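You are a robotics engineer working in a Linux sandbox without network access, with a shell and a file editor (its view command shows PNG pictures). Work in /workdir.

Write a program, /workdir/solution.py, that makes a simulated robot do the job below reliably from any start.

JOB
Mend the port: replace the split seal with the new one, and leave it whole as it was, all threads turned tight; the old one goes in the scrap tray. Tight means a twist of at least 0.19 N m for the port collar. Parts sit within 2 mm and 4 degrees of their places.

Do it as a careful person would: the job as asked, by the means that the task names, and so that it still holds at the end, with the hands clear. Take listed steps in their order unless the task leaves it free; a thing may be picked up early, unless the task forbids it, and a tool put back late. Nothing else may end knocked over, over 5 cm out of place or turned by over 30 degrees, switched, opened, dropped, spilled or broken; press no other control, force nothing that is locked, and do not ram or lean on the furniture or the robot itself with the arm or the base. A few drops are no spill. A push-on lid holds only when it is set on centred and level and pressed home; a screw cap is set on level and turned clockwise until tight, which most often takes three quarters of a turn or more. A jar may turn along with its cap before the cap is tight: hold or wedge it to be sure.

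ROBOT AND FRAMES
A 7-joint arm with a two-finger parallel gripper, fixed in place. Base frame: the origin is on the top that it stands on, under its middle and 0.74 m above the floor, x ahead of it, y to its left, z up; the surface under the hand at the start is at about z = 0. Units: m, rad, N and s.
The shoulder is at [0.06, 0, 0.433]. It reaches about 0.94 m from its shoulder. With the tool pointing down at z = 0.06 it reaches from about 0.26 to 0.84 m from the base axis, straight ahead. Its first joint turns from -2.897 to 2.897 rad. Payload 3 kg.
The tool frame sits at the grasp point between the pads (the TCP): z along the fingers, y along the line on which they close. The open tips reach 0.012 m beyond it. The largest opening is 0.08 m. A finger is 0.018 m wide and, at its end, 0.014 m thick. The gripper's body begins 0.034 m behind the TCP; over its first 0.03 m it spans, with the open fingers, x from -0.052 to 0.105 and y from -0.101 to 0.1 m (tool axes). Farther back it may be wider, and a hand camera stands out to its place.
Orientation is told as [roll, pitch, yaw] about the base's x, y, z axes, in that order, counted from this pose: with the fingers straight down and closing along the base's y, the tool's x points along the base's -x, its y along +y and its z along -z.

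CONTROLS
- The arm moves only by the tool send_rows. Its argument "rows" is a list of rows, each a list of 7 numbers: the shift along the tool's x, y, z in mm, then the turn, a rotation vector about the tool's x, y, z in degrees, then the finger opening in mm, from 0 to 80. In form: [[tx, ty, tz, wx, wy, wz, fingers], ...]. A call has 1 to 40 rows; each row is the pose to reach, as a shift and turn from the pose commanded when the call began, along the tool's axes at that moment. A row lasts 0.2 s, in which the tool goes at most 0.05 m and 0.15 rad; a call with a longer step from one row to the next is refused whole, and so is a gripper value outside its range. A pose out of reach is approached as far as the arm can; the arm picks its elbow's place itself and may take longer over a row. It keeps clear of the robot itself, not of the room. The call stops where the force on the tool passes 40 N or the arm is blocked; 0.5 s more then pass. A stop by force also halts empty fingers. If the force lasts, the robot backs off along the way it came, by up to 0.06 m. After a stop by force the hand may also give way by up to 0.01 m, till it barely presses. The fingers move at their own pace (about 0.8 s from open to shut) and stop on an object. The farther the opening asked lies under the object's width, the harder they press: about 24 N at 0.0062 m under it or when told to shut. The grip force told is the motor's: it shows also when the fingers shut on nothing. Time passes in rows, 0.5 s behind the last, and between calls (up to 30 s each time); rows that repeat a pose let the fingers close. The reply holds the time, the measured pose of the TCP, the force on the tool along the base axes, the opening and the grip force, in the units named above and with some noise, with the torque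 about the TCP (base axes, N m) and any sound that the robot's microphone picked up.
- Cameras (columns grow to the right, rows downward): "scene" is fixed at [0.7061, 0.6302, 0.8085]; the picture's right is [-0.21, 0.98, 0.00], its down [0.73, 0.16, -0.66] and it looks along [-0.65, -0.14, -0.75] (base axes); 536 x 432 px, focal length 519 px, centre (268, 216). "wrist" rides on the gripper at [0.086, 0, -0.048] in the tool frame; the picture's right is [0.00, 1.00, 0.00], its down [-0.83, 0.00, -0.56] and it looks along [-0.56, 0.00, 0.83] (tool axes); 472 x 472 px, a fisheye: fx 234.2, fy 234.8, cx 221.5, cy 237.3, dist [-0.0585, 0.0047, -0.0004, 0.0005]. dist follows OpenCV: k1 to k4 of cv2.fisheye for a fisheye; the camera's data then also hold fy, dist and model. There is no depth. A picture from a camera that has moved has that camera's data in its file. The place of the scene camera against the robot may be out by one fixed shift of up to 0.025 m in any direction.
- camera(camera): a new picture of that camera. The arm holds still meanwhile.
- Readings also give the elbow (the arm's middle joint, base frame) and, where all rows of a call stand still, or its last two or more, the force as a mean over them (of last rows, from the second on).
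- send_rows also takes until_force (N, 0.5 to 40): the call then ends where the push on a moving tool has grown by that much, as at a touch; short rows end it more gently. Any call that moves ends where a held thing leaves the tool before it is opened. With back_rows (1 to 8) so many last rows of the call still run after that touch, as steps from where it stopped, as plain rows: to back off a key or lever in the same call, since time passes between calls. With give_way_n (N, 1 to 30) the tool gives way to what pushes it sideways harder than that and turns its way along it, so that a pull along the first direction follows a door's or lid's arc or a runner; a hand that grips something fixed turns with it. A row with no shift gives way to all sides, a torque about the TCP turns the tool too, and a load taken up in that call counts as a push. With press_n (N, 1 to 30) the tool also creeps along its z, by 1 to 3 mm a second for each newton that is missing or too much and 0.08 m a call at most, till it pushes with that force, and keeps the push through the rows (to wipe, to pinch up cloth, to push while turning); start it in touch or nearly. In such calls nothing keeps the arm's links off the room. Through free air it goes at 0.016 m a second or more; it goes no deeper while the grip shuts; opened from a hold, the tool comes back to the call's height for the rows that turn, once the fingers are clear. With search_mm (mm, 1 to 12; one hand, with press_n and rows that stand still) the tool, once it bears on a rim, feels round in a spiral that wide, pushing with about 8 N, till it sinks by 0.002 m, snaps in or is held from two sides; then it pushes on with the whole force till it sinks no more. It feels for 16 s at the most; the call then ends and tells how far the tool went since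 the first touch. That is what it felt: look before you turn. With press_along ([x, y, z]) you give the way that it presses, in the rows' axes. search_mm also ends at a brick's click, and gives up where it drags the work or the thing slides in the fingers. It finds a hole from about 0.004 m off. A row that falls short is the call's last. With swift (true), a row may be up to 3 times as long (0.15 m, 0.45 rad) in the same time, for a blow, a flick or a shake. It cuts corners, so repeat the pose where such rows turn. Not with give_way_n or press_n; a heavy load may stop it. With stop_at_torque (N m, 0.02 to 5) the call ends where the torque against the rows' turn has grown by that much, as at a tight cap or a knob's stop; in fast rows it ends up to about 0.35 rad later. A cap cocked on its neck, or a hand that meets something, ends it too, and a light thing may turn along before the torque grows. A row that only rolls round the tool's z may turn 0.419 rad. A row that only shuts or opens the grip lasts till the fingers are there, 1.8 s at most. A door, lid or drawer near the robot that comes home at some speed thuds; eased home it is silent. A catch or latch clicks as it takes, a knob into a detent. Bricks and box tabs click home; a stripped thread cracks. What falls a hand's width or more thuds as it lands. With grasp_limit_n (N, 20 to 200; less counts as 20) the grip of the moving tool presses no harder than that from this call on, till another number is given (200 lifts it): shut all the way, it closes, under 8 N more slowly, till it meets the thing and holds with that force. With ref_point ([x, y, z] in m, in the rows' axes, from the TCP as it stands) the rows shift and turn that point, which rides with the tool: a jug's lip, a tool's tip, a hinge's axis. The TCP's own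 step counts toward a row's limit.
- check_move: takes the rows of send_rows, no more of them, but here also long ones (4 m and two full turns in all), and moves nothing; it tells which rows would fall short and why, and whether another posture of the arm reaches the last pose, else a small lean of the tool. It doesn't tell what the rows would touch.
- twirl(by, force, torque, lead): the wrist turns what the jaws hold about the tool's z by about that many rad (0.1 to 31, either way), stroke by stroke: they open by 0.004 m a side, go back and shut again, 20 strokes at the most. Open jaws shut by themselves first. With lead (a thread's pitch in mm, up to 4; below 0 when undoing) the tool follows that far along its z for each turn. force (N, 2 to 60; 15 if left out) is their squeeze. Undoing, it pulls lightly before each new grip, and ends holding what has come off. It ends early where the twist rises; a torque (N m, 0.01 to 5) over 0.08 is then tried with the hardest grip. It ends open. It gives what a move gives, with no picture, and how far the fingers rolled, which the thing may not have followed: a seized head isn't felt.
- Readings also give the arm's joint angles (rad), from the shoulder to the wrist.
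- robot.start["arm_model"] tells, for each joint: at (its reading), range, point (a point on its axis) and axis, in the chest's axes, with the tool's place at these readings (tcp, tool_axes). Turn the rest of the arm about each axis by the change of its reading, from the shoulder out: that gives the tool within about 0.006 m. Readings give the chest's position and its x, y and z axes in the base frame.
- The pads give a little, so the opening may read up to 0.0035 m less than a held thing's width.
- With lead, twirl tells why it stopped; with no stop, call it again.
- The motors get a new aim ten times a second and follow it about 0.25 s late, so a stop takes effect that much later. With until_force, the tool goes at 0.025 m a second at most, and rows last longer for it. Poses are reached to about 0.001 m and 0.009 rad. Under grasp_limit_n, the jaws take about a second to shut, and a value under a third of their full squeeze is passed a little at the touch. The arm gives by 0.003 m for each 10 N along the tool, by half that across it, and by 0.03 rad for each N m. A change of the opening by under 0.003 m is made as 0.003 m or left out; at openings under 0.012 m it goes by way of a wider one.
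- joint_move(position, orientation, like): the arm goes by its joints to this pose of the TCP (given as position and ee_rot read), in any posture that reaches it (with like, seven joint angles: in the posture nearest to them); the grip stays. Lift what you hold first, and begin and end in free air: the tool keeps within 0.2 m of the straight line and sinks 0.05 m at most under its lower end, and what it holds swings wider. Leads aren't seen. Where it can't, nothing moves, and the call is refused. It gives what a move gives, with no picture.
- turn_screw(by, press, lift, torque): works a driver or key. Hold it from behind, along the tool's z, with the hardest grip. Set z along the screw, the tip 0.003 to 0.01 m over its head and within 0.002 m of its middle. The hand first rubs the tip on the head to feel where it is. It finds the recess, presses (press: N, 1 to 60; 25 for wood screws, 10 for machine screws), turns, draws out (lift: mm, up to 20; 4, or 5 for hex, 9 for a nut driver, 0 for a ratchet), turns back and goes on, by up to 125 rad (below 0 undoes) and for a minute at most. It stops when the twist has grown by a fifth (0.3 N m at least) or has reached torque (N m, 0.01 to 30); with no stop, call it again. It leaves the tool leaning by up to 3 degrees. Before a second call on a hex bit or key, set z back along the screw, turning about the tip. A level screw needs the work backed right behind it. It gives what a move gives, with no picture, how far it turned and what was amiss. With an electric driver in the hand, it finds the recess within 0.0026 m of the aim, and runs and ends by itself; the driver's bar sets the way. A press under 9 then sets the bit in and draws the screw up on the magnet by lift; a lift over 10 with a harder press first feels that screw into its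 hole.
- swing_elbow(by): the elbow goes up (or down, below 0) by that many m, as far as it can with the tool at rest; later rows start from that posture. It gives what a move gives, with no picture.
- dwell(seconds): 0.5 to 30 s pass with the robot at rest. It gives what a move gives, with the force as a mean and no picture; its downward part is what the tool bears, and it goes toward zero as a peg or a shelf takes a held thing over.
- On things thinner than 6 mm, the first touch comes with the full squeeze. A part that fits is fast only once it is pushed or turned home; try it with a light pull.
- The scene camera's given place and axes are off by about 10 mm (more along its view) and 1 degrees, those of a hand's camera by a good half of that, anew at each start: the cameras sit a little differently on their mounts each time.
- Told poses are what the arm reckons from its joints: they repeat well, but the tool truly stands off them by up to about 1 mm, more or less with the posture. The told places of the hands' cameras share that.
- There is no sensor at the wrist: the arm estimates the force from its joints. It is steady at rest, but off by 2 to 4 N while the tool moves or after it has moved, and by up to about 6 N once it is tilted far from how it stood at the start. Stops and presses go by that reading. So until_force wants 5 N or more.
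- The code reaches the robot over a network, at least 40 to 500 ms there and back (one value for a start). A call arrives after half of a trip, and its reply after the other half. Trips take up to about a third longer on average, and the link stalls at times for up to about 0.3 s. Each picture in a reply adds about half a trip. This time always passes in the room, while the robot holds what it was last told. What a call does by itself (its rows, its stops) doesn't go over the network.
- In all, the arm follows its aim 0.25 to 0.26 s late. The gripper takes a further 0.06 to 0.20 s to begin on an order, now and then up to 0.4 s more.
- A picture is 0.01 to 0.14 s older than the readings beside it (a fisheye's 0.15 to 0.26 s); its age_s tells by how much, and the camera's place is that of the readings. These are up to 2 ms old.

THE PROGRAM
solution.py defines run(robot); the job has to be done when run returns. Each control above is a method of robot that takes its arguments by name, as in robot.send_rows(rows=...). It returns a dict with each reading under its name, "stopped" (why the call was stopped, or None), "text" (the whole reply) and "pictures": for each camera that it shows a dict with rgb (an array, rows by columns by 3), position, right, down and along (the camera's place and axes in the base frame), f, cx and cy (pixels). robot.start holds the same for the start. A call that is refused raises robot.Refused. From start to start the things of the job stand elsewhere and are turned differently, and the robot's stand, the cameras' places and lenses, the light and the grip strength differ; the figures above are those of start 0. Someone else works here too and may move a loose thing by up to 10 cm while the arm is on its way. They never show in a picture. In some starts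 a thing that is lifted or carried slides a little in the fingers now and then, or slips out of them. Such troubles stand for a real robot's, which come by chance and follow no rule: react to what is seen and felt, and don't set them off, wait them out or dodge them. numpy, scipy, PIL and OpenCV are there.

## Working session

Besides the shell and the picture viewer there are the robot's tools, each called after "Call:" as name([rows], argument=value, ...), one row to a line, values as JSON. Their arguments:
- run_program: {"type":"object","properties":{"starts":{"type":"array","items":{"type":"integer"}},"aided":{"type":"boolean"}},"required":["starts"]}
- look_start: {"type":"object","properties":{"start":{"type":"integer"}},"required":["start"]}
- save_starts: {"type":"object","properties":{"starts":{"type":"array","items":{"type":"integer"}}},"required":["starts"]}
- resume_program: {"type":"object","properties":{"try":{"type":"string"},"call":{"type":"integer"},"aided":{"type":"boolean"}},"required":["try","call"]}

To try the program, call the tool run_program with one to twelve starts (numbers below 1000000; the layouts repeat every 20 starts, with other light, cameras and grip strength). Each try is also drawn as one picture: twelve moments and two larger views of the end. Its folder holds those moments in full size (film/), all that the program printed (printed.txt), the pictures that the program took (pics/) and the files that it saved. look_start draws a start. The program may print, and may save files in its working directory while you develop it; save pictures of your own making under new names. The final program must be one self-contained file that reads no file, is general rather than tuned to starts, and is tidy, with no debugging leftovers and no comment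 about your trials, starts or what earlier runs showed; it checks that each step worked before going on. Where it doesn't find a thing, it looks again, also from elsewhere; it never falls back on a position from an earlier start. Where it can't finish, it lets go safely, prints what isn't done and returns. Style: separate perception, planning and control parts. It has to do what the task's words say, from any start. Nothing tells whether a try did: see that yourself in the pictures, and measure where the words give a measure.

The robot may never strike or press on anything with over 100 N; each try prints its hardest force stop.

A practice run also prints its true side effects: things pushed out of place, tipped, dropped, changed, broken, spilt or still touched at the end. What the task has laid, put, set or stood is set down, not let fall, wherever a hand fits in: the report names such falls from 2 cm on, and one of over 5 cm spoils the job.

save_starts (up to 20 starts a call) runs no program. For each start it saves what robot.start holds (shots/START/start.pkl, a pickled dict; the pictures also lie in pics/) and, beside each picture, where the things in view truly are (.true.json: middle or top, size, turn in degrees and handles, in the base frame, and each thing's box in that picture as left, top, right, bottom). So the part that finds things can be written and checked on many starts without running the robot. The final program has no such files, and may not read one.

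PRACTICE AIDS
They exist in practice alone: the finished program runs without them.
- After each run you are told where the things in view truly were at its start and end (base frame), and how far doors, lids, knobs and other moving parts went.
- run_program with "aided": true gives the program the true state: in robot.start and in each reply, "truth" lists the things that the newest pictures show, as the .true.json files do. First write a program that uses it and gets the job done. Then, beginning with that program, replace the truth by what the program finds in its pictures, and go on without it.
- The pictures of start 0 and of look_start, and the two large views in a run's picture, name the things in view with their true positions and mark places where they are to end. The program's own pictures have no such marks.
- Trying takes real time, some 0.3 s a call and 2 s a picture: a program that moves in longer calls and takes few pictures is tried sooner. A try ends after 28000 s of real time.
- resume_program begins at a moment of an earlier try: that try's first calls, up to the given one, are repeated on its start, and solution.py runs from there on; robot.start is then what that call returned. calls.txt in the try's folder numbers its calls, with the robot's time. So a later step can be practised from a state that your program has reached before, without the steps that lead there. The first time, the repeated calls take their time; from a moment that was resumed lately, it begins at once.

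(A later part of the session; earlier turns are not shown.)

```bash
cd /workdir && cat src/c_planning.py
```

```text
# =============================================================================
# Planning
# =============================================================================

NEAREST = 0.235             # level distance of the flange from the shoulder
FARTHEST = 0.785            # its distance with the arm all but stretched
FLANGE = 0.207              # the wrist joints lie this far behind the TCP
WRIST_OFFSET = 0.088        # and this far from the flange toward the shoulder
UPPER_ARM, FOREARM = 0.327, 0.393
FOREARM_CRANK = 0.21        # the forearm's axis points this far under the line from elbow to wrist
FOLDED = 0.225              # least distance from the shoulder to the wrist joints
BENT_BACK = -0.56           # the fingers bend no farther outward from the forearm's axis
WRIST_MIDDLE = 0.785        # yaw, counted from the arm's bearing, in the middle of the wrist's range
WRIST_PLAY = 2.55           # how far the hand may turn from there
YAWS = np.linspace(0, 2 * np.pi, 24, endpoint=False)
LEVEL = np.radians(7)       # a part that seems tilted by less lies level
LEANS = np.radians(np.arange(0, 57, 7))
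HAND_ROOM = 0.135           # things nearer than this to a part can be in the hand's way
HIGHEST = 0.33              # of the TCP: there may be shelves over the bench
UNDER_SHELVES = 0.5         # how high the wrist may come over the leaflet

Solid = namedtuple("Solid", "centre axes half round")   # a box, or a cylinder along its z
Grip = namedtuple("Grip", "offset opening width")       # the TCP's distance from the part's axis; gap before and after
Grasp = namedtuple("Grasp", "pose grip")
Hold = namedtuple("Hold", "part spot opening")          # the spot is in the tool frame


def block(middle, yaw, half, bottom, top):
    return Solid(at_height(middle, (bottom + top) / 2), turn(yaw * UP), np.array([*half, (top - bottom) / 2]), False)


def cylinder(spot, radius, height):
    return Solid(spot.centre, turn(swing(UP, spot.axis)), np.array([radius, height / 2]), True)


def distance(solid, points):
    local = abs((points - solid.centre) @ solid.axes)
    if solid.round:
        local = np.stack([norm(local[..., :2]), local[..., 2]], -1)
    excess = local - solid.half
    return norm(np.maximum(excess, 0)) + np.minimum(excess.max(-1), 0)


def clearance(solids, points):
    return np.min([distance(solid, points) for solid in solids], 0)


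class Bench:
    """What is known of the things on the bench."""

    def __init__(self):
        self.port = None        # the port's axis, at z = 0
        self.yaw = 0.0          # of the long sides of housing and board
        self.leaflet = None     # from the port to its lower edge
        self.tray = None
        self.spots = {}         # where each part that is not in the hand was last
        self.snags = []         # poses of the hand that did not work out

    def seat(self, part):
        return Spot(at_height(self.port, part.seat), UP)

    def floors(self):
        """The solids whose tops things can lie on."""
        solids = [block(SHOULDER, 0.0, (1.2, 1.2), -0.1, 0.0)]
        if self.port is not None:
            solids += [block(self.port, self.yaw, BOARD_HALF, -0.1, BOARD_TOP),
                       block(self.port, self.yaw, HOUSING_HALF, 0.0, HOUSING_TOP)]
        if self.tray is not None:
            solids.append(block(self.tray.centre, self.tray.yaw, (TRAY_HALF, TRAY_HALF), 0.0, TRAY_FLOOR))
        return solids

    def obstacles(self, without=None):
        solids = [block((-0.02, 0.037), 0.0, (0.18, 0.185), 0.0, 0.102),     # the robot's stand
                  cylinder(Spot(at_height(SHOULDER, 0.25), UP), 0.11, 0.5)]
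        solids += [cylinder(spot, part.radius, part.height) for part, spot in self.spots.items() if part != without]
        if self.port is not None:
            solids += [block(self.port, self.yaw, NEST_HALF, 0.0, NEST_TOP),
                       block(self.port, self.yaw, HOUSING_HALF, 0.0, HOUSING_TOP),
                       cylinder(self.seat(NECK), NECK.radius, NECK.height)]
        if self.tray is not None:
            solids += [block(self.tray.centre + (TRAY_HALF - 0.002) * heading(side), side, (0.003, TRAY_HALF),
                             0.0, TRAY_RIM) for side in self.tray.yaw + np.arange(4) * np.pi / 2]
        if self.leaflet is not None:
            yaw = np.arctan2(self.leaflet[1], self.leaflet[0])
            axes = turn(yaw * UP) @ turn((0.0, LEAFLET_LEAN, 0.0))
            half = np.array([0.03, 0.3, 0.15])
            foot = self.port + self.leaflet
            solids += [Solid(foot + axes @ (half * (1, 0, 1)), axes, half, False),
                       block(foot + 0.38 * heading(yaw), yaw, (0.3, 0.6), 0.0, 1.0),      # the wall behind it
                       block(foot + 0.3 * heading(yaw), yaw, (0.3, 0.6), UNDER_SHELVES, 1.0)]
        return solids

    def floor(self, points):
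        """The height of what lies under each point."""
        heights = np.zeros(points.shape[:-1])
        for solid in self.floors():
            under = (abs((points - solid.centre) @ solid.axes)[..., :2] < solid.half[:2]).all(-1)
            heights = np.where(under, np.maximum(heights, solid.centre[2] + solid.half[2]), heights)
        return heights

    def resting(self, part, points):
        """The middle of the part lying level at each point."""
        heights = self.floor(points) + part.foot + part.height / 2
        heights = np.where(apart(points, self.port) < 0.02, part.seat, heights)
        return np.concatenate([points[..., :2], heights[..., None]], -1)

    def on_port(self, part, spot):
        """Whether the part is on its seat, or only needs pressing or screwing down."""
        return apart(spot.centre, self.port) < 0.003 and abs(spot.centre[2] - part.seat) < 0.007 \
            and tilt(spot.axis) < 1.5 * LEVEL

    def can_rest(self, part, spot):
        """Whether the part would be borne in this spot, and not be inside anything; on the port, parts nest."""
        points, others = part_points(part, spot), self.obstacles(part)
        over_floor = clearance(self.floors(), points).min()
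        return (over_floor > -0.007 and min(over_floor, clearance(others, points).min()) < 0.012
                and (apart(spot.centre, self.port) < 0.02 or clearance(others, spot.centre) > 0))

    def in_tray(self, spot):
        offset = (spot.centre - self.tray.centre) @ turn(self.tray.yaw * UP)
        return spot.centre[2] < TRAY_RIM and abs(offset[:2]).max() < TRAY_HALF - 0.015

    def lies_flat(self, part, spot):
        return tilt(spot.axis) < LEVEL and abs(spot.centre[2] - self.resting(part, spot.centre)[2]) < 0.003

    def lies_aside(self, part, spot):
        return self.lies_flat(part, spot) and not self.in_tray(spot) \
            and self.floor(spot.centre) < HOUSING_TOP


def bearing(position):
    return np.arctan2(position[1] - SHOULDER[1], position[0] - SHOULDER[0])


def unwound(yaw, position):
    """The value of a yaw that lies within the wrist's range at this position."""
    middle = bearing(position) + WRIST_MIDDLE
    return middle + wrap(yaw - middle)


def between(start, goal, shares):
    """Poses on the way from start to goal: round the shoulder, and turning the way that the wrist allows."""
    def coordinates(pose):
        yaw, lean = yaw_and_lean(pose)
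        return np.array([apart(pose.position, SHOULDER), bearing(pose.position), pose.position[2],
                         unwound(yaw, pose.position), *lean])
    first, last = coordinates(start), coordinates(goal)
    return [Pose(at_height(SHOULDER + radius * heading(angle), z), turn(lean) @ turn(yaw * UP) @ HAND_DOWN)
            for radius, angle, z, yaw, *lean in first + np.outer(shares, last - first)]


def turning(start, goal):
    """The angle that the hand turns through between two poses."""
    (yaw0, lean0), (yaw1, lean1) = yaw_and_lean(start), yaw_and_lean(goal)
    return np.hypot(unwound(yaw1, goal.position) - unwound(yaw0, start.position), norm(lean1 - lean0))


def difference(a, b):
    """How far the hand's edge lies apart in two poses."""
    return np.hypot(norm(a.position - b.position), 0.1 * turning(a, b))


def crowding(pose):
    """How much nearer to the shoulder a pose is than the arm folds with its elbow up."""
    flange = backed(pose, FLANGE).position
    nearest = WRIST_OFFSET + np.sqrt(max(FOLDED ** 2 - (flange[2] - SHOULDER[2]) ** 2, 0.0))
    return max(nearest, NEAREST) - apart(flange, SHOULDER)


def outward(position):
    return heading(bearing(position))


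def sideways(position):
    return np.cross(UP, outward(position))


def uncrowded(pose):
    return shifted(pose, max(crowding(pose), 0.0) * outward(pose.position))


def wrist_bend(pose):
    """The angle from the forearm's axis inward to the fingers, with the elbow up."""
    flange = backed(pose, FLANGE).position
    out, up = apart(flange, SHOULDER) - WRIST_OFFSET, flange[2] - SHOULDER[2]
    span = np.hypot(out, up)
    at_wrist = np.arccos(min((FOREARM ** 2 + span ** 2 - UPPER_ARM ** 2) / (2 * FOREARM * span), 1.0))
    return np.arctan2(up, out) - at_wrist - FOREARM_CRANK + np.arccos(pose.axes[:, 2] @ outward(flange))


def reachable(pose):
    yaw, lean = yaw_and_lean(pose)
    flange = backed(pose, FLANGE).position
    return (crowding(pose) < 0 and norm(flange - SHOULDER) < FARTHEST
            and norm(lean) < LEANS[-1] + 0.01 and wrist_bend(pose) > BENT_BACK + 0.3 * norm(lean)
            and abs(wrap(yaw - bearing(flange) - WRIST_MIDDLE)) < WRIST_PLAY)


def steps(start, goal, pace, spin=0.14):
    """The way between two poses in even steps, bent outward where it comes too near the shoulder."""
    leaning = norm(yaw_and_lean(goal)[1] - yaw_and_lean(start)[1])
    count = max(norm(goal.position - start.position) / pace, turning(start, goal) / spin, leaning / 0.07, 1)
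    while True:
        way = [uncrowded(pose) for pose in between(start, goal, np.linspace(0, 1, int(np.ceil(count)) + 1))]
        longest = norm(np.diff([pose.position for pose in way], axis=0)).max()
        if longest < 1.05 * pace:
            return way[1:]
        count = np.ceil(count) * longest / pace


def carried(pose, spot):
    """A spot given in the tool frame, in the base frame."""
    return Spot(pose.position + pose.axes @ spot.centre, pose.axes @ spot.axis)


def radials(axis):
    """Directions all round an axis, beginning with a level one."""
    level = heading(np.arctan2(axis[1], axis[0]) + np.pi / 2)
    return np.outer(np.cos(YAWS), level) + np.outer(np.sin(YAWS), np.cross(axis, level))


def part_points(part, spot):
    rim_points = spot.centre + part.radius * radials(spot.axis)
    return np.vstack([rim_points + spot.axis * (part.height / 2 + part.foot) * end for end in (-1, 1)])


def in_sight(solids, eye, part, spot):
    """The share of the part's upper half that can be seen past the solids."""
    targets = part_points(part, spot)[::2]
    targets = targets[np.argsort(-targets[:, 2])[:len(targets) // 2]]
    lines = targets + np.linspace(0.06, 0.7, 12)[:, None, None] * (eye - targets)
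    return (clearance(solids, lines).min(0) > 0).mean()


def choose(bench, now, options, opening, without=None, way=None):
    """The best of (pose, cost) options for the hand, or None if none is free.

    Room round the hand counts for a pose; turning from `now`, a tightly
    folded arm, a sideways lean and earlier snags count against it.
    With `way`, the hand also has to be free that far back along its fingers.
    """
    obstacles, floors = bench.obstacles(without), bench.floors()
    pieces = hand_pieces(opening)
    fingers, body = np.vstack(pieces[:4]), np.vstack(pieces[4:] + [HAND_BACK])
    if way is not None:
        fingers = np.vstack([fingers - share * way * UP for share in (0.0, 0.33, 0.66, 1.0)])
    best, best_cost = None, np.inf
    for pose, cost in sorted(options, key=lambda option: option[1]):
        if cost >= best_cost:
            break
        cost += 0.1 * turning(now, pose)
        if cost >= best_cost or not reachable(pose):
            continue
        cost += max(0.0, 1 + crowding(pose) / 0.03) + abs(pose.axes[:, 2] @ sideways(pose.position))
        cost += sum(2.0 for snag in bench.snags if apart(snag.position, pose.position) < 0.02
                    and abs(snag.position[2] - pose.position[2]) < 0.04 and turning(snag, pose) < 0.6)
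        tips = pose.position + fingers @ pose.axes.T
        finger_room = clearance(obstacles, tips).min()
        body_room = clearance(obstacles + floors, pose.position + body @ pose.axes.T).min()
        if finger_room > 0.0005 and body_room > 0.003 and clearance(floors, tips).min() > 0:
            cost += max(0.0, 1 - finger_room / 0.006) + max(0.0, 1 - body_room / 0.02)
            if cost < best_cost:
                best, best_cost = pose, cost
    return best


def overhead_pose(bench, now, target, height, opening):
    """A pose with the wrist camera straight over the target, as low from `height` on as is free."""
    for z in np.arange(height, HIGHEST, 0.03):
        poses = [upright(at_height(target, z) + CAMERA[0] * heading(yaw), yaw) for yaw in YAWS]
        pose = choose(bench, now, [(pose, 2 * apart(pose.position, now.position)) for pose in poses], opening)
        if pose is not None:
            return pose
    return None


def aslant_pose(bench, now, part, spot, opening):
    """A pose with the fingers over the part and the wrist camera's sight of one of its ends free."""
    obstacles = bench.obstacles(part)
    for z in part_points(part, spot)[:, 2].max() + np.arange(0.04, 0.25, 0.025):
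        options = []
        for aside in (0.0, 0.025, 0.05):
            for yaw in YAWS:
                pose = upright(at_height(spot.centre + aside * outward(spot.centre), z), yaw)
                eye = pose.position + pose.axes @ CAMERA
                sight = in_sight(obstacles, eye, part, spot)
                facing = max(abs(heading(yaw) @ spot.axis), abs(spot.axis[2]))
                if sight > 0.7 and 0.07 < apart(eye, spot.centre) < 0.105:
                    options.append((pose, 3 * (1 - sight) + 2 * (1 - facing) + 20 * aside))
        pose = choose(bench, now, options, opening)
        if pose is not None:
            return pose
    return None


def grips(part):
    """The ways to hold a part, the best first: across a hard one, or by a thin wall."""
    across = [Grip(0.0, 2 * part.radius + room, 2 * part.radius) for room in (0.015, 0.007)]
    by_wall = [Grip(part.radius - 0.0033, opening, 0.004) for opening in (0.016, 0.013)]
    return by_wall if part.soft else across + by_wall if part == RING else across


def approaches(axis, closing):
    """Directions for fingers that close along a line: down the part's axis, or leaning about that line."""
    steepest = unit(-UP + closing * closing[2])
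    return [-axis] + list(turn(np.outer(np.r_[LEANS, -LEANS[1:]], closing)) @ steepest)


def plan_grasp(bench, now, part, spot):
    """A free grasp, as square to the part's top as can be."""
    floors = bench.floors()
    for grip in grips(part):
        tips = np.vstack(hand_pieces(grip.opening)[:4])
        options = []
        for closing in radials(spot.axis):
            for approach in approaches(spot.axis, closing):
                axes = np.column_stack([np.cross(closing, approach), closing, approach])
                camera_side, _, against = spot.axis @ axes
                skew = np.arccos(np.clip(-against, -1, 1))
                past_middle = (part.depth - part.height / 2) * abs(against) + 0.008 * np.sin(skew)
                pose = Pose(spot.centre + grip.offset * closing + (past_middle - TIP) * approach, axes)
                lack = 0.001 - clearance(floors, pose.position + tips @ axes.T).min()
                short = max(0.0, lack) / max(-approach[2], 0.1)
                # The hand can lean farther with its camera up, to set the part upright again.
                left_over = max(0.0, skew - LEANS[-2 if camera_side > 0 else 4])
                cost = 1.5 * skew + 2 * left_over + 100 * short + 3 * (tilt(spot.axis) < LEVEL / 2 < skew)
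                if short < 0.003 + 0.005 * np.sin(skew):
                    options.append((backed(pose, short), cost))
        pose = choose(bench, now, options, grip.opening, part, way=0.03)
        if pose is not None:
            return Grasp(pose, grip)
    return None


def blocking_neighbour(bench, now, part):
    """Another loose part that can be taken, and without which this one could be; or None."""
    for other, spot in bench.spots.items():
        if other != part and bench.lies_aside(other, spot) and apart(spot.centre, bench.spots[part].centre) < HAND_ROOM:
            cleared = copy(bench)
            cleared.spots = {each: place for each, place in bench.spots.items() if each != other}
            if plan_grasp(cleared, now, part, bench.spots[part]) and plan_grasp(bench, now, other, spot):
                return other
    return None


def plan_nudge(bench, now, part):
    """The first and last pose of a push with shut fingers that brings a part more into the open, or None."""
    spot, others = bench.spots[part], bench.obstacles(part)
    points = part_points(part, spot)

    def openness(way):
        return clearance(others, spot.centre + np.outer((0.015, 0.03, 0.06), way)).sum()
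    for way in sorted(heading(YAWS), key=openness, reverse=True)[:16]:
        behind = (spot.centre - points) @ way
        tip = spot.centre - (behind.max() + 0.017) * way
        tip[2] = max(points[behind > behind.max() - 0.003, 2].mean() - 0.003, bench.floor(tip) + 0.002)
        options = [(backed(Pose(tip + 0.009 * np.sin(lean) * UP, spin @ turn((0.0, lean, 0.0)) @ HAND_DOWN), TIP), lean)
                   for lean in LEANS[::2] for spin in turn(np.outer(YAWS, UP))]
        first = choose(bench, now, options, 0.0, way=0.03)
        last = first and choose(bench, first, [(shifted(first, 0.035 * way), 0.0)], 0.0, part)
        if last:
            return first, last
    return None


def hold_of(part, spot, pose, grip):
    """Where a part comes to lie in the hand when the fingers shut on it."""
    centre, axis = (spot.centre - pose.position) @ pose.axes, spot.axis @ pose.axes
    return Hold(part, Spot(centre * (1, 0, 1) - (0, grip.offset, 0), unit(axis * (1, 0, 1))), grip.opening)


def is_square(hold):
    """Whether a part is held straight and in the best way, as it has to be to go on the port."""
    return tilt(-hold.spot.axis) < LEVEL / 2 and hold.spot.centre[1] == -grips(hold.part)[0].offset


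def laying_poses(hold, point, cost=0.0):
    """(pose, cost) options that bring the held part down on a point of a floor, as upright as can be."""
    righting = swing(HAND_DOWN @ hold.spot.axis, UP)
    options = []
    for lean in {norm(righting)} if norm(righting) < LEVEL else set(np.minimum(LEANS, norm(righting))):
        axes = turn(lean * unit(righting)) @ HAND_DOWN
        spot = carried(Pose(np.zeros(3), axes), hold.spot)
        bottom = at_height(spot.centre, part_points(hold.part, spot)[:, 2].min())
        options += [(Pose(point - spin @ bottom, spin @ axes), cost + 4 * tilt(spot.axis))
                    for spin in turn(np.outer(YAWS, UP))]
    return options


def plan_set_aside(bench, now, hold, view, shun=None):
    """A pose that sets the held part on bare board.

    The place is near the port, clear of all else, and away from the leaflet and the point to `shun`.
    """
    part = hold.part
    places = grid(at_height(bench.port, BOARD_TOP), 0.25, 0.0125).reshape(-1, 3)
    inside = np.array(BOARD_HALF) - part.radius - abs((places - bench.port) @ turn(bench.yaw * UP))[:, :2]
    room = clearance(bench.obstacles(), places + 0.005 * UP) - part.radius
    cost = (apart(places, bench.port) + 2 * np.maximum(0.04 - room, 0)
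            + 2 * np.maximum(0.03 - inside.min(1), 0) + 0.05 * ~bare_board(view, places, part.radius + 0.005))
    if bench.leaflet is not None:
        cost += np.maximum((places - bench.port) @ unit(bench.leaflet), 0)
    if shun is not None:
        cost += apart(places, shun) < HAND_ROOM
    usable = (inside.min(1) > 0.008) & (room > 0.015)
    best = np.flatnonzero(usable)[np.argsort(cost[usable])][:40]
    options = [option for index in best for option in laying_poses(hold, places[index], 20 * cost[index])]
    return choose(bench, now, options, hold.opening, way=0.03)


def plan_scrap(bench, now, hold):
    """A pose that lays the held part in the tray, in its middle if that can be reached."""
    middle = at_height(bench.tray.centre, TRAY_FLOOR)
    options = laying_poses(hold, middle)
    for offset in 0.012 * heading(YAWS[::3]):
        options += laying_poses(hold, middle + offset, 0.5)
    return choose(bench, now, options, hold.opening, way=0.03)


def free_height(solids, pose, points):
    """The least height from the pose's own on at which points of the tool stay clear of the solids, or clearest."""
    height, trials = pose.position[2], []
    while True:
        place = uncrowded(at_level(pose, height)).position
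        lack = max(0.010 - clearance(solids, place + points @ pose.axes.T).min(), 0.0)
        trials.append((np.ceil(lack / 0.002), height))
        height += max(lack, 0.003)
        if not lack or height > HIGHEST:
            return min(trials)[1]


def plan_route(bench, start, goal, opening, hold):
    """The legs of a way, each a list of poses: up, upright, across, into the goal's lean, and down.

    A load is carried low, yet stays clear even if it slides down to the tips.
    """
    load = [part_points(hold.part, hold.spot) + slide * UP for slide in (0.0, hold.part.depth)] if hold else []
    points = np.vstack(hand_pieces(opening) + [HAND_BACK] + load)
    solids = bench.obstacles() + bench.floors()
    lowest = np.clip(0.0 if hold else 0.14, *sorted((start.position[2], goal.position[2])))
    pace = 0.015 if hold else 0.03

    def free_leg(first, last):
        track = [first] + steps(first, last, pace)
        needs = np.array([free_height(solids, pose, points) for pose in track])
        gone = np.cumsum([0.0] + [apart(a.position, b.position) for a, b in zip(track, track[1:])])
        heights = (needs - abs(gone[:, None] - gone)).max(1)        # no steeper than one in one
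        return [at_level(pose, height) for pose, height in zip(track, heights)]
    moves = [(start, righted(start))] * leans(start) + [(at_level(righted(start), lowest), at_level(righted(goal), lowest))]
    moves += [(righted(goal), goal)] * leans(goal)
    legs, now = [], start
    for leg in [free_leg(*move) for move in moves] + [[goal]]:
        legs += [steps(now, leg[0], pace), leg]
        now = leg[-1]
    return legs


def search_stations(bench, middle):
    """(place, height) for views over ever more of the bench, beginning round `middle`."""
    along, across = heading(bench.yaw), heading(bench.yaw + np.pi / 2)
    places = [bench.port + x * along + y * across
              for x in (-0.3, -0.18, -0.06, 0.06, 0.18, 0.3) for y in (-0.22, -0.08, 0.08)]
    if bench.leaflet is not None and bench.leaflet @ across < 0:
        places = [2 * bench.port - place for place in places]
    places.sort(key=lambda place: apart(place, middle))
    return [(middle, 0.2), (bench.port, 0.3)] + [(place, 0.17) for place in places]
```

```bash
cd /workdir && cat src/d_control.py
```

```text
# =============================================================================
# Control
# =============================================================================

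class Setback(Exception):
    """A step went wrong in a way that is worth another try."""


class Slipped(Setback):
    """The held part left the fingers."""


class Snagged(Setback):
    """The hand did not get to a pose."""

    def __init__(self, reason, pose):
        super().__init__(reason)
        self.pose = pose


class Unfinished(Exception):
    """The job cannot go on."""


class Arm:
    """Moves the tool to poses in the base frame.

    Rows count from the pose last commanded, which the robot does not tell, so
    `aim` keeps track of it.
    """

    def __init__(self, robot):
        self.robot = robot
        self.reading = robot.start
        self.opening = min(robot.start["finger_gap"], WIDEST)
        self.aim = self.pose

    @property
    def pose(self):
        return Pose(np.array(self.reading["position"], float),
                    Rotation.from_euler("xyz", self.reading["ee_rot"]).as_matrix() @ HAND_DOWN)

    @property
    def gap(self):
        return self.reading["finger_gap"]

    def call(self, control, **arguments):
        """Use one of the robot's controls; returns whether it was stopped."""
        try:
            self.reading = control(**arguments)
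        except self.robot.Refused as refusal:
            raise Setback(f"a move was refused ({refusal})") from refusal
        stopped = self.reading["stopped"]
        if stopped:
            self.aim = self.pose
        if "heard: crash" in self.reading["text"]:
            raise Unfinished("something was heard to break")
        if stopped and "left the tool" in stopped:
            raise Slipped("the part slipped out of the fingers")
        return bool(stopped)

    def send(self, poses, **options):
        """Run through the poses, in as many calls as it takes; returns whether it was stopped."""
        while poses:
            count = sum(turning(self.aim, pose) < 3.1 for pose in poses[:40])
            batch, poses = poses[:count], poses[count:]
            rows = [[*1000 * (pose.position - self.aim.position) @ self.aim.axes,
                     *Rotation.from_matrix(self.aim.axes.T @ pose.axes).as_rotvec(degrees=True), 1000 * self.opening]
                    for pose in batch]
            if self.call(self.robot.send_rows, rows=np.round(rows, 4).tolist(), **options):
                return True
            if "out of reach" in self.reading["text"]:
                self.aim = self.pose
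                raise Snagged("a pose was out of reach", batch[-1])
            self.aim = batch[-1]
        return False

    def move(self, goal, pace, spin=0.14, **options):
        """Go to a pose at `pace` and `spin` a row at most; returns whether it was stopped."""
        return self.send(steps(self.aim, goal, pace, spin), **options)

    def follow(self, way):
        """Go through poses in free air.  If the tool does not get to the last, it goes back the way it came."""
        origin = self.aim
        way = [pose for step in zip([origin] + way, way) for pose in steps(*step, 0.047)]
        goal = way[-1]
        if difference(origin, goal) < 0.001:
            return
        try:
            if self.send(way) or difference(self.pose, goal) > 0.007:
                raise Snagged("the arm was stopped on its way", goal)
        except Snagged as snag:
            self.aim = self.pose
            back = way[:np.argmin([difference(self.aim, pose) for pose in way])][::-1] + [origin]
            self.send(steps(self.aim, back[0], 0.02) + back[1:])
            raise Snagged(str(snag), goal) from snag
        self.aim, = between(goal, self.pose, [1.0 if difference(self.pose, goal) > 0.002 else 0.4])

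    def travel(self, goal, pace):
        self.follow(steps(self.aim, goal, pace))

    def feel(self, goal, expected=0.0):
        """Go slowly toward a pose until something is touched; returns how far short the tool stays.

        The force reading is noisy, so a touch more than `expected` short counts only if it comes again.
        """
        short = np.inf
        while self.move(goal, 0.002, until_force=5):
            before, short = short, max(norm(goal.position - self.pose.position), 1e-6)
            if short < expected or before - short < 0.002:
                return short
        return 0.0

    def press(self, force):
        """From a touch, push on along the fingers very slowly; returns whether the force was met."""
        return self.move(backed(self.aim, -0.0235), 0.0006, until_force=force)

    def raise_elbow(self):
        """Keep the elbow from wandering out to the side, where furniture may be."""
        for _ in range(2):
            if abs((self.reading["elbow"] - SHOULDER) @ sideways(self.aim.position)) > 0.05 and not leans(self.aim):
                self.call(self.robot.swing_elbow, by=0.3)

    def roll(self, angle, spin, **options):
        """Turn about the vertical as a nut on the port's thread does; returns whether it was stopped."""
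        goal = Pose(self.aim.position + angle * THREAD_PITCH / (2 * np.pi) * UP, turn(angle * UP) @ self.aim.axes)
        return self.move(goal, 0.01, spin, **options)

    def open(self, opening):
        if abs(opening - self.opening) > 0.001:
            self.opening = opening
            self.send([self.aim])

    def shut(self, force):
        self.opening = 0.0
        self.send([self.aim] * 2, grasp_limit_n=force)

    def rest(self):
        self.call(self.robot.dwell, seconds=0.5)

    def twist(self):
        """The torque against turning clockwise, as seen from above."""
        return self.reading["moment"][2]

    def picture(self, camera):
        self.rest()
        return self.robot.camera(camera=camera)["pictures"][camera]
```

```bash
cd /workdir && sed -n 1,290p src/e_job.py
```

```text
# =============================================================================
# The job
# =============================================================================

SURVEY_HEIGHT = 0.30        # of the TCP: above the leaflet
STROKE = 3.0                # how far the collar is turned with one grip
TIGHT = 0.45                # N m read at the hand: the twist asked for plus the reading's error
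COLLAR_GRIP = grips(COLLAR)[0]
TRIES = 12


class Job:
    def __init__(self, robot):
        self.arm = Arm(robot)
        self.bench = Bench()
        self.mount, self.grey = np.zeros(6), NEUTRAL
        self.overview = None        # a view of the whole board
        self.hold = None
        self.fallen = set()         # parts that have slipped out and not been set down since
        self.height_error = 0.0     # of the arm's reckoning, felt on the port as it was
        self.to_do = ["take the port apart", "put the split seal in the scrap tray",
                      "fit the new seal, the window and the pressure ring", "screw the collar on tight"]

    # ---- the course of the job ----

    def run(self):
        self.persist(self.get_bearings)
        for part in (COLLAR, RING, WINDOW):
            self.persist(self.lay_aside, part)
        self.to_do.pop(0)
        self.persist(self.scrap)
        self.to_do.pop(0)
        self.build()
        self.to_do = ["put the split seal in the scrap tray"]
        self.persist(self.scrap)
        self.to_do = []

    def attempt(self, step, *arguments):
        """Run a step; after a setback, get the hand free again and return 0."""
        try:
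            return step(*arguments)
        except Setback as setback:
            self.note(setback)
            if not self.get_free():
                raise Unfinished("the hand cannot get free") from setback
            return 0

    def note(self, setback):
        print(f"Trying again: {setback}.")
        if isinstance(setback, Snagged):
            self.bench.snags.append(setback.pose)

    def persist(self, step, *arguments):
        """Repeat a step, which acts or else returns True, until it sees that its aim is met."""
        if not any(self.attempt(step, *arguments) for _ in range(TRIES)):
            raise Unfinished("a step failed again and again")

    def lay_aside(self, part):
        spot = self.find(part)
        if self.bench.lies_aside(part, spot):
            return True
        self.take(part, spot)
        self.set_aside()
        return False

    def scrap(self):
        spot = self.find(SPLIT_SEAL)
        if apart(spot.centre, self.bench.tray.centre) < 0.15:
            self.find_tray([self.bench.tray])
        if self.bench.in_tray(spot) and SPLIT_SEAL not in self.fallen:
            return True
        self.take(SPLIT_SEAL, spot)
        self.find_tray([self.bench.tray])
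        self.lay(plan_scrap(self.bench, self.arm.aim, self.hold))
        return False

    def build(self):
        """Fit the parts in turn, going back a layer whenever the one below turns out to be amiss."""
        layers = [NECK, NEW_SEAL, WINDOW, RING, COLLAR]
        layer = 1
        for _ in range(4 * TRIES):
            layer = max(1, layer + self.attempt(self.fit, layers[layer], layers[layer - 1]))
            if layer == len(layers):
                return
        if layers[layer] == COLLAR:
            self.to_do.pop(0)
        raise Unfinished(f"the {layers[layer].name} would not go home")

    def fit(self, part, base):
        """Returns 1 once the part is seen and felt to be home, -1 if its base is not, and else 0."""
        spot = self.find(part)
        if self.bench.on_port(part, spot) and part not in self.fallen and self.make_fast(part, spot):
            return 1
        lay_flat = self.bench.lies_aside(part, spot)
        self.take(part, spot)
        square_grip = lay_flat and is_square(self.hold)
        if square_grip and self.tops_the_port(base):
            self.put_on_port(base)
            return 0
        self.set_aside()
        return -1 if square_grip else 0

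    def get_free(self):
        """Set down what the hand still holds, open it and lift it off; returns whether that worked."""
        arm = self.arm
        for _ in range(TRIES):
            try:
                if self.hold is not None:
                    self.set_aside()
                if arm.opening == 0.0:
                    arm.open(min(arm.gap + 0.012, WIDEST))
                arm.move(at_level(arm.aim, min(arm.aim.position[2] + 0.02, HIGHEST)), 0.01)
                return True
            except Setback as setback:
                self.note(setback)
        return False

    def withdraw(self):
        """End with the hand empty and clear; what cannot be set aside is set down on the spot."""
        arm = self.arm
        try:
            if not self.get_free() and self.hold is not None:
                arm.feel(at_level(arm.aim, TIP))
                self.release()
            arm.travel(at_level(arm.aim, max(arm.aim.position[2], 0.2)), 0.03)
        except (Setback, Unfinished) as reason:
            print(f"The hand could not withdraw: {reason}.")

    # ---- looking ----

    def look(self):
        return View(self.arm.picture("wrist"), self.mount, self.grey, self.arm.pose, self.arm.gap)

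    def look_from(self, pose):
        if pose is None:
            raise Setback("there is no free place to look from")
        self.go(pose)
        return self.look()

    def overhead(self, target, height):
        return overhead_pose(self.bench, self.arm.aim, target, height, self.arm.opening)

    def close_over(self, point):
        return self.overhead(point, max(point[2] + 0.06, 0.11))

    def get_bearings(self):
        """Find the housing, survey the board, calibrate the wrist camera and find the tray and the new seal."""
        arm, bench = self.arm, self.bench
        arm.travel(at_level(arm.aim, max(arm.aim.position[2], SURVEY_HEIGHT)), 0.03)
        view, housing = self.find_housing()
        self.grey = board_grey(view, housing.centre)
        bench.port, bench.yaw = at_height(housing.centre, 0.0), housing.yaw
        bench.spots = {part: bench.seat(part) for part in (COLLAR, RING, WINDOW, SPLIT_SEAL)}
        self.overview, side = self.survey()
        bench.leaflet = leaflet_foot(self.overview, bench.port, side)
        self.calibrate_on_collar()
        self.overview.mount = self.mount
        bench.leaflet = leaflet_foot(self.overview, bench.port, side)
        self.height_error = self.feel_top(COLLAR)
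        self.find_tray(tray_patches(self.overview, bench.port, 0.4)[:2])
        self.find(NEW_SEAL)
        return True

    def survey(self):
        """Look from over the port to both long sides; returns the view and the direction toward the leaflet."""
        bench, looks = self.bench, []
        for yaw in bench.yaw + np.array([0.5, -0.5]) * np.pi:
            options = [(upright(at_height(bench.port, SURVEY_HEIGHT), yaw + off), 2 * abs(off))
                       for off in np.linspace(-0.8, 0.8, 9)]
            looks.append((self.look_from(choose(bench, self.arm.aim, options, self.arm.opening)), heading(yaw)))
        return max(looks, key=lambda look: leaflet_prints(look[0], bench.port, look[1]))

    def calibrate_on_collar(self):
        """Find the wrist camera's mount and the port's exact place from views all round the collar."""
        bench, views = self.bench, []
        for yaw in bearing(bench.port) + WRIST_MIDDLE + np.array([-0.5, 0.0, 0.5]) * np.pi:
            for pose in (upright(at_height(bench.port, 0.15) + CAMERA[0] * heading(yaw), yaw),
                         upright(at_height(bench.port, 0.13), yaw)):
                if choose(bench, pose, [(pose, 0.0)], self.arm.opening) is not None:
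                    views.append(self.look_from(pose))
        views.append(self.look_from(self.overhead(bench.port, 0.22)))
        mount, collar, miss = calibrate(views, bench.seat(COLLAR).centre)
        if miss > 0.6:
            raise Setback("the views of the collar do not agree")
        self.mount, bench.port = mount, at_height(collar, 0.0)
        bench.spots = {part: bench.seat(part) for part in bench.spots}

    def home_in(self, name, patches_in, half, low, stations):
        """Look from each (place, height) and move over the likeliest patch until it is seen whole from `low`."""
        for place, height in stations:
            for _ in range(3):
                pose = self.overhead(place, height)
                view = pose and self.look_from(pose)
                patches = view and patches_in(view, place, 0.1 + height)
                if not patches:
                    break
                patch = patches[0]
                if height == low and apart(view.eye, patch.centre) < 0.2 * low:
                    if norm(np.array([patch.length, patch.width]) / 2 - half) < 0.012:
                        return view, patch
                    break
                place, height = patch.centre, low
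        raise Unfinished(f"the {name} is nowhere to be seen")

    def find_housing(self):
        """Look where either camera shows something like the housing, then all round."""
        hints = housing_patches(self.look(), self.arm.aim.position, 0.45)[:1]
        hints += housing_patches(View(self.arm.picture("scene")), SHOULDER, 0.9)
        places = [hint.centre for hint in hints]
        places += [SHOULDER + 0.3 * heading(angle) for angle in (0.0, 0.7, 1.4, 0.7, -0.7, -1.4)]
        return self.home_in("housing", housing_patches, HOUSING_HALF, SURVEY_HEIGHT,
                            [(place, SURVEY_HEIGHT) for place in places])

    def find_tray(self, hints):
        stations = [(hint.centre, 0.12) for hint in hints]
        stations += search_stations(self.bench, hints[0].centre if hints else self.bench.port)
        _, self.bench.tray = self.home_in("scrap tray", tray_patches, TRAY_HALF, 0.12, stations)

    def find(self, part):
        """Look for a part where it was last, then further afield; returns its spot."""
        known = self.bench.spots.get(part)
        middle = self.bench.port if known is None else known.centre
        if known is None:
            spot = self.search(part, self.overview, middle, 0.36)
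        else:
            view = self.look_from(self.close_over(middle))
            spot = self.inspect(part, known, view) or self.search(part, view, middle, 0.13)
        for place, height in search_stations(self.bench, middle) if spot is None else ():
            pose = self.overhead(place, height)
            spot = pose and self.search(part, self.look_from(pose), place, 1.1 * height)
            if spot:
                break
        if not spot:
            raise Unfinished(f"the {part.name} is nowhere to be seen")
        self.bench.spots[part] = spot
        return spot

    def search(self, part, view, middle, reach):
        """Take a close look at whatever resembles the part in a view."""
        bench = self.bench
        places = bench.resting(part, grid(middle, reach, 0.0025).reshape(-1, 3))
        places = places[clearance(bench.obstacles(part), places) > 0]
        fits = [fit_loose([view], part, Spot(place, UP), bench.floor) for place in likely_places(view, part, places, 4)]
        for fit in sorted(fits, key=lambda fit: -fit.edge * fit.colour):
            pose = self.close_over(fit.spot.centre) if fit.edge > 0.25 and fit.colour > 0.1 else None
            spot = pose and self.inspect(part, fit.spot, self.look_from(pose))
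            if spot:
                return spot
        return None

    def inspect(self, part, guess, above):
        """The part's spot from a view from above and one from the side, or None if it is not there."""
        bench = self.bench
        fit = fit_loose([above], part, guess, bench.floor)
        pose = aslant_pose(bench, self.arm.aim, part, fit.spot, self.arm.opening) if matches(fit) else None
        if pose is None:
            return None
        views = [above, self.look_from(pose)]
        fit = fit_loose(views, part, fit.spot, bench.floor, 0.005, 0.025)
        level = refine(views, part, Spot(bench.resting(part, fit.spot.centre), UP), 0.0)
        fit = level if level.edge > fit.edge else fit
        if not matches(fit) or not bench.can_rest(part, fit.spot):
            return None
        spot = Spot(fit.spot.centre, top_axis(views[1], part, fit.spot))
        if bench.lies_flat(part, spot):
            level = refine([above], part, Spot(spot.centre, UP), 0.0)
            return Spot(bench.resting(part, level.spot.centre), UP)
        return spot

    def tops_the_port(self, part):
        """Whether this part is the top of the port and in its place; if so, the port's place is renewed."""
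        seat = self.bench.seat(part)
        view = self.look_from(self.overhead(seat.centre, part.seat + 0.03))
        fit = fit_level(view, part, seat.centre, (0.005, 0.005, 0.002))
        if not matches(fit) or fit.colour < 0.7 or apart(fit.spot.centre, seat.centre) > 0.0035:
            return False
        self.bench.port = at_height(fit.spot.centre, 0.0)
        return True

    # ---- handling ----

    def go(self, goal):
        arm = self.arm
        with self.minding_the_load():
            for leg in plan_route(self.bench, arm.aim, goal, max(arm.opening, arm.gap), self.hold):
                arm.raise_elbow()
                arm.follow(leg)

    @contextmanager
    def minding_the_load(self):
```

```bash
cd /workdir && sed -n 291,530p src/e_job.py; cat dev/dbg.py dev/drop.py
```

```text
        """If the held part slips out, note that it lies somewhere under the hand."""
        try:
            yield
        except Slipped:
            self.let_go(falls=True)
            raise

    def let_go(self, falls=False):
        if self.hold is not None:
            hold, self.hold = self.hold, None
            spot = carried(self.arm.pose, hold.spot)
            self.bench.spots[hold.part] = Spot(self.bench.resting(hold.part, spot.centre), UP) if falls else spot
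            self.fallen = self.fallen | {hold.part} if falls else self.fallen - {hold.part}
            self.arm.open(hold.opening)

    def reach_over_port(self, height, opening, yaw=None):
        """Bring the open hand over the port, with the TCP at this height."""
        poses = [upright(at_height(self.bench.port, height), each) for each in (YAWS if yaw is None else [yaw])]
        pose = choose(self.bench, self.arm.aim, [(pose, 0.0) for pose in poses], opening)
        if pose is None:
            raise Setback("there is no room over the port")
        self.arm.open(opening)
        self.go(pose)

    def feel_top(self, part, force=0.0):
        """How far the port's top part stands proud under both tips, after pressing it with `force`."""
        arm = self.arm
        top = part.seat + part.height / 2 + part.foot + TIP
        self.reach_over_port(top + 0.016, 0.026)
        above = arm.aim
        touched = arm.feel(at_level(above, top - 0.006), 0.0075)
        if touched and force:
            arm.press(force)
        proud = arm.pose.position[2] - top
        arm.travel(above, 0.005)
        if not touched:
            raise Setback(f"the tips did not meet the {part.name}")
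        return proud

    def take(self, part, spot):
        arm, bench = self.arm, self.bench
        on_port = bench.on_port(part, spot)
        if on_port and part == COLLAR:
            self.unscrew(spot)
        else:
            grasp = plan_grasp(bench, arm.aim, part, spot)
            if grasp is None:
                self.make_room(part)
                raise Setback(f"there was no room to take the {part.name}")
            arm.open(grasp.grip.opening)
            self.go(backed(grasp.pose, part.depth + 0.018))
            arm.travel(backed(grasp.pose, part.depth + 0.008), 0.006)
            if arm.feel(grasp.pose, 0.003) > (0.004 if part.soft else 0.003):
                raise Snagged(f"the fingers met something on their way to the {part.name}", grasp.pose)
            self.grip(part, grasp.grip)
            self.hold = hold_of(part, spot, arm.pose, grasp.grip)
            if on_port and part.soft and not self.lifts_off():
                self.let_go()
                raise Setback(f"the {part.name} sticks to the housing")
        del bench.spots[part]
        with self.minding_the_load():
            arm.travel(backed(arm.aim, 0.035 if on_port and part == COLLAR else 0.015), 0.005)

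    def make_room(self, part):
        """Move a neighbour away from a part that cannot be taken, or else push the part into the open."""
        arm, bench = self.arm, self.bench
        neighbour = blocking_neighbour(bench, arm.aim, part)
        if neighbour is not None:
            self.take(neighbour, self.find(neighbour))
            self.set_aside(bench.spots[part].centre)
            return
        push = plan_nudge(bench, arm.aim, part)
        if push is None:
            raise Unfinished(f"the {part.name} lies where the hand cannot get at it")
        first, last = push
        bench.snags.append(first)
        arm.open(0.0)
        self.go(backed(first, 0.03))
        if not arm.feel(first):
            arm.feel(last)
        arm.travel(backed(arm.aim, 0.03), 0.005)

    def grip(self, part, grip):
        self.arm.shut(30 if part == COLLAR else 20)
        if abs(self.arm.gap - grip.width) > 0.005 or self.arm.gap < 0.001:
            raise Setback(f"the fingers did not get hold of the {part.name}")

    def lifts_off(self):
        """Lift the held part by less than the nest's depth; if the housing comes along, put it back."""
        before, start = self.look(), self.arm.aim
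        with self.minding_the_load():
            self.arm.move(shifted(start, 0.005 * UP), 0.002)
            if not came_along(before, self.look(), "teal", at_height(self.bench.port, HOUSING_TOP), 0.06):
                return True
            self.arm.move(start, 0.002)
        return False

    def lay(self, pose):
        """Bring the held part down at a pose until it touches, let go and lift the hand off."""
        arm = self.arm
        if pose is None:
            raise Setback(f"there is no room to set the {self.hold.part.name} down")
        self.go(shifted(pose, (self.hold.part.depth + 0.012) * UP))
        with self.minding_the_load():
            if not arm.feel(shifted(pose, -0.01 * UP), 0.012):
                raise Slipped(f"the {self.hold.part.name} did not touch down")
        self.release()

    def release(self):
        """Open the fingers and draw them back; a soft part that clings to them is wiped off on its floor."""
        arm, part = self.arm, self.hold.part
        self.let_go()
        down, middle = arm.aim, self.bench.spots[part].centre
        for _ in range(TRIES):
            before = self.look() if part.soft else None
            arm.move(backed(down, part.depth + 0.008), 0.004)
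            if before is None or not came_along(before, self.look(), part.colour, middle, 0.025):
                break
            arm.feel(backed(down, -0.004), 0.006)
            arm.move(shifted(backed(arm.aim, -0.002), -0.003 * down.axes[:, 1]), 0.001)
        arm.travel(backed(arm.aim, 0.01), 0.01)

    def set_aside(self, shun=None):
        self.lay(plan_set_aside(self.bench, self.arm.aim, self.hold, self.overview, shun))

    def put_on_port(self, base):
        """Lower the held part onto the port's top part, unless it has slid in the fingers."""
        arm, hold, part = self.arm, self.hold, self.hold.part
        underside = at_height(self.bench.port, part.seat - part.height / 2 - part.foot)
        lift = base.seat + base.height / 2 + base.foot + part.depth + 0.011 - underside[2]
        pose = choose(self.bench, arm.aim, laying_poses(hold, underside + lift * UP), hold.opening)
        view = self.look_from(pose)
        expected = carried(arm.pose, hold.spot)
        fit = refine([view], part, expected)
        off = fit.spot.centre - expected.centre
        sight = unit(expected.centre - view.eye)
        if fit.edge < 0.25 or norm(np.cross(off, sight)) > 0.002 or abs(off @ sight) > 0.005 \
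                or norm(np.cross(fit.spot.axis, expected.axis)) > 0.1:
            raise Setback(f"the {part.name} has slid in the fingers")
        with self.minding_the_load():
            allowed = 0.003 + (0.008 if part == COLLAR else 0.006 if part.soft else 0.002)
            if arm.feel(shifted(pose, -(lift + 0.003) * UP), allowed) > allowed:
                arm.travel(pose, 0.005)
                raise Setback(f"the {part.name} met something on its way down")
        self.release()

    def make_fast(self, part, spot):
        """Press or screw the port's top part home; returns whether it then stands as high as before."""
        if part == COLLAR and not self.screw(spot):
            return False
        if part == RING:
            self.line_up(spot)
        force = 28 if part.soft else 0 if part == COLLAR else 8
        return self.feel_top(part, force) < self.height_error + 0.001

    # ---- work round the port ----

    def straddle(self, part, spot, depth, yaw):
        """Bring the open fingers down by `depth` on either side of the port's top part."""
        self.bench.port = at_height(spot.centre, 0.0)
        top = spot.centre[2] + part.height / 2
        self.reach_over_port(top + TIP + 0.012, COLLAR_GRIP.opening, yaw)
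        if self.arm.feel(Pose(at_height(self.bench.port, top - depth + TIP), self.arm.aim.axes)):
            raise Setback(f"the fingers met something beside the {part.name}")

    def line_up(self, spot):
        """Shut the fingers round ring, window and seal from two sides, so that they centre on the neck."""
        depth = RING.seat + RING.height / 2 - NEW_SEAL.seat + 0.002
        self.straddle(RING, spot, depth, bearing(spot.centre) + WRIST_MIDDLE - np.pi / 4)
        for angle in (np.pi / 2, 0.0):
            self.grip(RING, grips(RING)[0])
            self.turn_back(angle)
        self.arm.travel(shifted(self.arm.aim, (depth + 0.012) * UP), 0.008)

    def turn_back(self, angle):
        """Let go of the port and turn the open hand round it."""
        self.arm.open(COLLAR_GRIP.opening)
        if self.arm.move(Pose(self.arm.aim.position, turn(angle * UP) @ self.arm.aim.axes), 0.01, 0.4):
            raise Setback("the open hand caught on something")

    def unscrew(self, spot):
        """Turn the collar off its thread; ends holding it, a little lifted."""
        arm = self.arm
        self.straddle(COLLAR, spot, COLLAR.depth, bearing(spot.centre) + WRIST_MIDDLE - STROKE / 2)
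        for stroke in range(1, 17):
            self.grip(COLLAR, COLLAR_GRIP)
            if arm.roll(STROKE, 0.3):
                raise Setback("the hand was stopped while undoing the collar")
            if stroke >= 7:
                middle = arm.pose.position + (COLLAR.depth - TIP - COLLAR.height / 2) * UP
                self.hold = hold_of(COLLAR, Spot(middle, UP), arm.pose, COLLAR_GRIP)
                if self.lifts_off():
                    return
                self.hold = None
            self.turn_back(-STROKE)
        raise Setback("the collar does not come off")

    def screw(self, spot):
        """Turn the collar clockwise until it resists with the twist asked for; returns whether it did."""
        arm = self.arm
        first_yaw = bearing(self.bench.port) + WRIST_MIDDLE + STROKE / 2
        self.straddle(COLLAR, spot, COLLAR.depth, first_yaw)
        tight = False
        for stroke in range(14):
            self.grip(COLLAR, COLLAR_GRIP)
            stopped = arm.roll(-STROKE, 0.2 if stroke < 5 else 0.076, stop_at_torque=0.28)
            self.turn_back(first_yaw - unwound(yaw_and_lean(arm.aim)[0], arm.aim.position))
            if stopped:
                tight = self.try_twist()
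                self.turn_back(first_yaw - unwound(yaw_and_lean(arm.aim)[0], arm.aim.position))
            if tight:
                break
        arm.travel(shifted(arm.aim, (COLLAR.depth + 0.012) * UP), 0.008)
        return tight

    def try_twist(self):
        """With a new grip, turn the collar on in small steps; returns whether it holds against them."""
        self.grip(COLLAR, COLLAR_GRIP)
        slack = self.arm.twist()
        for _ in range(30):
            self.arm.roll(-0.008, 0.01)
            if self.arm.twist() - slack > TIGHT:
                return True
        return False


def run(robot):
    job = Job(robot)
    try:
        job.run()
    except Unfinished as reason:
        print(f"Giving up: {reason}.")
    finally:
        job.withdraw()
    print("Not done: " + "; ".join(job.to_do) + "." if job.to_do else "The port is mended.")


# ---------------- development harness (not part of the final program) ----------------
import pickle as _pk, functools as _ft, traceback as _tb
np.set_printoptions(precision=1,suppress=True,linewidth=200)
import builtins as _bi
_TF=open('trace.txt','w')
def print(*a):
    _bi.print(*a,file=_TF); _TF.flush()
    if not str(a[0]).startswith((' ','[')): _bi.print(*a)
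_LOG=[]; _T={}; _CTX=[]; _N=[0,0]; _LAST=[None]
_NAMES={'pressure ring':'silver pressure ring'}
class _Rob:
    def __init__(s,r): s._r=r; s.start=r.start; s.Refused=r.Refused; s._note('start',{},r.start)
    def _note(s,n,k,r):
        for t in r.get('truth',[]):
            if 'centre' in t: _T[t['name']]=t
        if 'position' in r: _LAST[0]=r
        if r.get('pictures'): _N[1]+=1
        _LOG.append(('/'.join(_CTX),dict(r,call=n,args=k)))
        if r.get('stopped') and 'changed by' not in r['stopped'] or 'heard' in r.get('text',''):
            print('      !',_N[0],r.get('stopped'),[l for l in r['text'].split('\n') if 'heard' in l],np.array(r.get('position',[0]))*1e3)
    def __getattr__(s,n):
        def f(**k):
            r=getattr(s._r,n)(**k); _N[0]+=1; s._note(n,k,r); return r
        return f
def _fmt(x):
    if isinstance(x,Part): return x.name
    if isinstance(x,Spot): return '%s t%.1f'%(x.centre*1e3,np.degrees(tilt(x.axis)))
    if isinstance(x,Fit): return '%s e%.2f c%.2f'%(_fmt(x.spot),x.edge,x.colour)
    if isinstance(x,Pose): return '%s y%.2f l%.0f'%(x.position*1e3,yaw_and_lean(x)[0],np.degrees(norm(yaw_and_lean(x)[1])))
    if isinstance(x,Grasp): return _fmt(x.pose)+' o%.0f'%(x.grip.opening*1e3)
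    if isinstance(x,(float,np.floating)): return '%.4f'%x
    if isinstance(x,(bool,np.bool_,int,type(None))): return str(x)
    if type(x) is tuple: return ' '.join(_fmt(v) for v in x)
    if isinstance(x,np.ndarray): return str(x*1e3)
    return ''
def _trace(owner,name):
    f=getattr(owner,name) if isinstance(owner,type) else owner[name]
    @_ft.wraps(f)
    def g(*a,**k):
        part=next((x for x in a if isinstance(x,Part)),None); _CTX.append(name+(':'+part.name if part else ''))
        try: r=f(*a,**k); o=_fmt(r); return r
        except BaseException as e: o='EXC %r'%e; raise
        finally:
            _CTX.pop(); t=_T.get(_NAMES.get(part.name,part.name)) if part else None
            print('%s[c%d p%d] %s %s -> %s %s'%('  '*len(_CTX),_N[0],_N[1]-1,name,part.name if part else '',o,'| T %s t%s'%(np.array(t['centre'])*1e3,t.get('tilt')) if t else ''))
    setattr(owner,name,g) if isinstance(owner,type) else owner.__setitem__(name,g)
for _n in 'get_bearings lay_aside scrap fit find search inspect find_tray tops_the_port feel_top take lifts_off lay put_on_port make_fast try_twist get_free make_room'.split():
    if hasattr(Job,_n): _trace(Job,_n)
for _n in 'came_along plan_scrap calibrate fit_loose fit_level plan_grasp plan_nudge plan_set_aside'.split(): _trace(globals(),_n)
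_trace(Arm,'feel')
_gf=Job.get_free; _SB=[0]; _CAP=[12]
def _capped(self):
    _SB[0]+=1
    if _SB[0]==_CAP[0]: raise RuntimeError('too many setbacks')
    return _gf(self)
Job.get_free=_capped
_run=run
def run(robot):
    try: _run(_Rob(robot))
    except RuntimeError as e: print(str(e))
    except Exception: print(_tb.format_exc()[-900:])
    finally: _pk.dump(_LOG,open('log.pkl','wb')); print('setbacks',_SB[0]-1)

# ---- provoked drops ----
_CAP[0]=30
_JOB=[None]; _DROPS={}; _RNG=[None]; _INGO=[False]
_go=Job.go
def _go2(self,goal):
    _JOB[0]=self
    if _RNG[0] is None: _RNG[0]=np.random.default_rng(int(self.arm.robot.start['pictures']['wrist']['rgb'].sum()))
    _INGO[0]=True
    try: _go(self,goal)
    finally: _INGO[0]=False
Job.go=_go2
_send=Arm.send
def _send2(self,poses,**o):
    job=_JOB[0]
    if _INGO[0] and job.hold is not None and not o and len(poses)>=2:
        part=job.hold.part
        if _DROPS.get(part,0)<2 and _RNG[0].random()<(0.35 if part==COLLAR else 0.2):
            _DROPS[part]=_DROPS.get(part,0)+1
            k=int(_RNG[0].integers(0,len(poses)-1)); batch=poses[:k+3]
            rows=[[*1000*(p.position-self.aim.position)@self.aim.axes,*Rotation.from_matrix(self.aim.axes.T@p.axes).as_rotvec(degrees=True),0 if i<k else 1000*min(job.hold.opening+0.008,0.08)] for i,p in enumerate(batch)]
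            self.call(self.robot.send_rows,rows=np.round(rows,4).tolist()); self.aim=self.pose; self.opening=min(job.hold.opening+0.008,0.08)
            t=_T.get(_NAMES.get(part.name,part.name),{})
            print('  DROP',part.name,'from',batch[min(k+1,len(batch)-1)].position*1e3)
            raise Slipped('provoked '+part.name)
    return _send(self,poses,**o)
Arm.send=_send2
_note=Job.note
def _note2(self,s):
    if 'provoked' in str(s): print(' note',s)
    else: _note(self,s)
Job.note=_note2
```

Call:
resume_program(try="036_start60", call=172, aided=true)

```text
start 60: the program ran to its end; ended at 305 s after 11 calls; force stops 0; side effects: none; picture: runs/041_start60/film.png
truly, at the start (base frame, m): new seal middle [0.069, 0.367, 0.012], turned -167.0 degrees; port window middle [0.163, 0.573, 0.076], turned 45.0 degrees; silver pressure ring middle [0.163, 0.573, 0.085], turned 45.0 degrees; port collar middle [0.163, 0.573, 0.076], turned 45.0 degrees; scrap tray top [0.214, 0.469, 0.012], turned 157.0 degrees; teal dive housing middle [0.163, 0.573, 0.039], turned 45.0 degrees; scrap tray middle [0.214, 0.469, 0.019], turned 157.0 degrees; housing repair board middle [0.159, 0.576, 0.008], turned 45.0 degrees
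truly, at the end (base frame, m): new seal middle [0.069, 0.367, 0.012], turned -167.0 degrees; port window middle [0.163, 0.573, 0.076], turned 45.0 degrees; silver pressure ring middle [0.163, 0.573, 0.085], turned 25.0 degrees; port collar middle [0.063, 0.473, 0.026], turned 132.0 degrees; split seal middle [0.163, 0.573, 0.068], turned 45.0 degrees; scrap tray top [0.214, 0.469, 0.012], turned 157.0 degrees; teal dive housing middle [0.163, 0.573, 0.039], turned 45.0 degrees; scrap tray middle [0.214, 0.469, 0.019], turned 157.0 degrees; housing repair board middle [0.159, 0.576, 0.008], turned 45.0 degrees; housing port leaflet middle [0.002, 0.816, 0.133], turned 46.0 degrees
The port is mended.
setbacks 0
```

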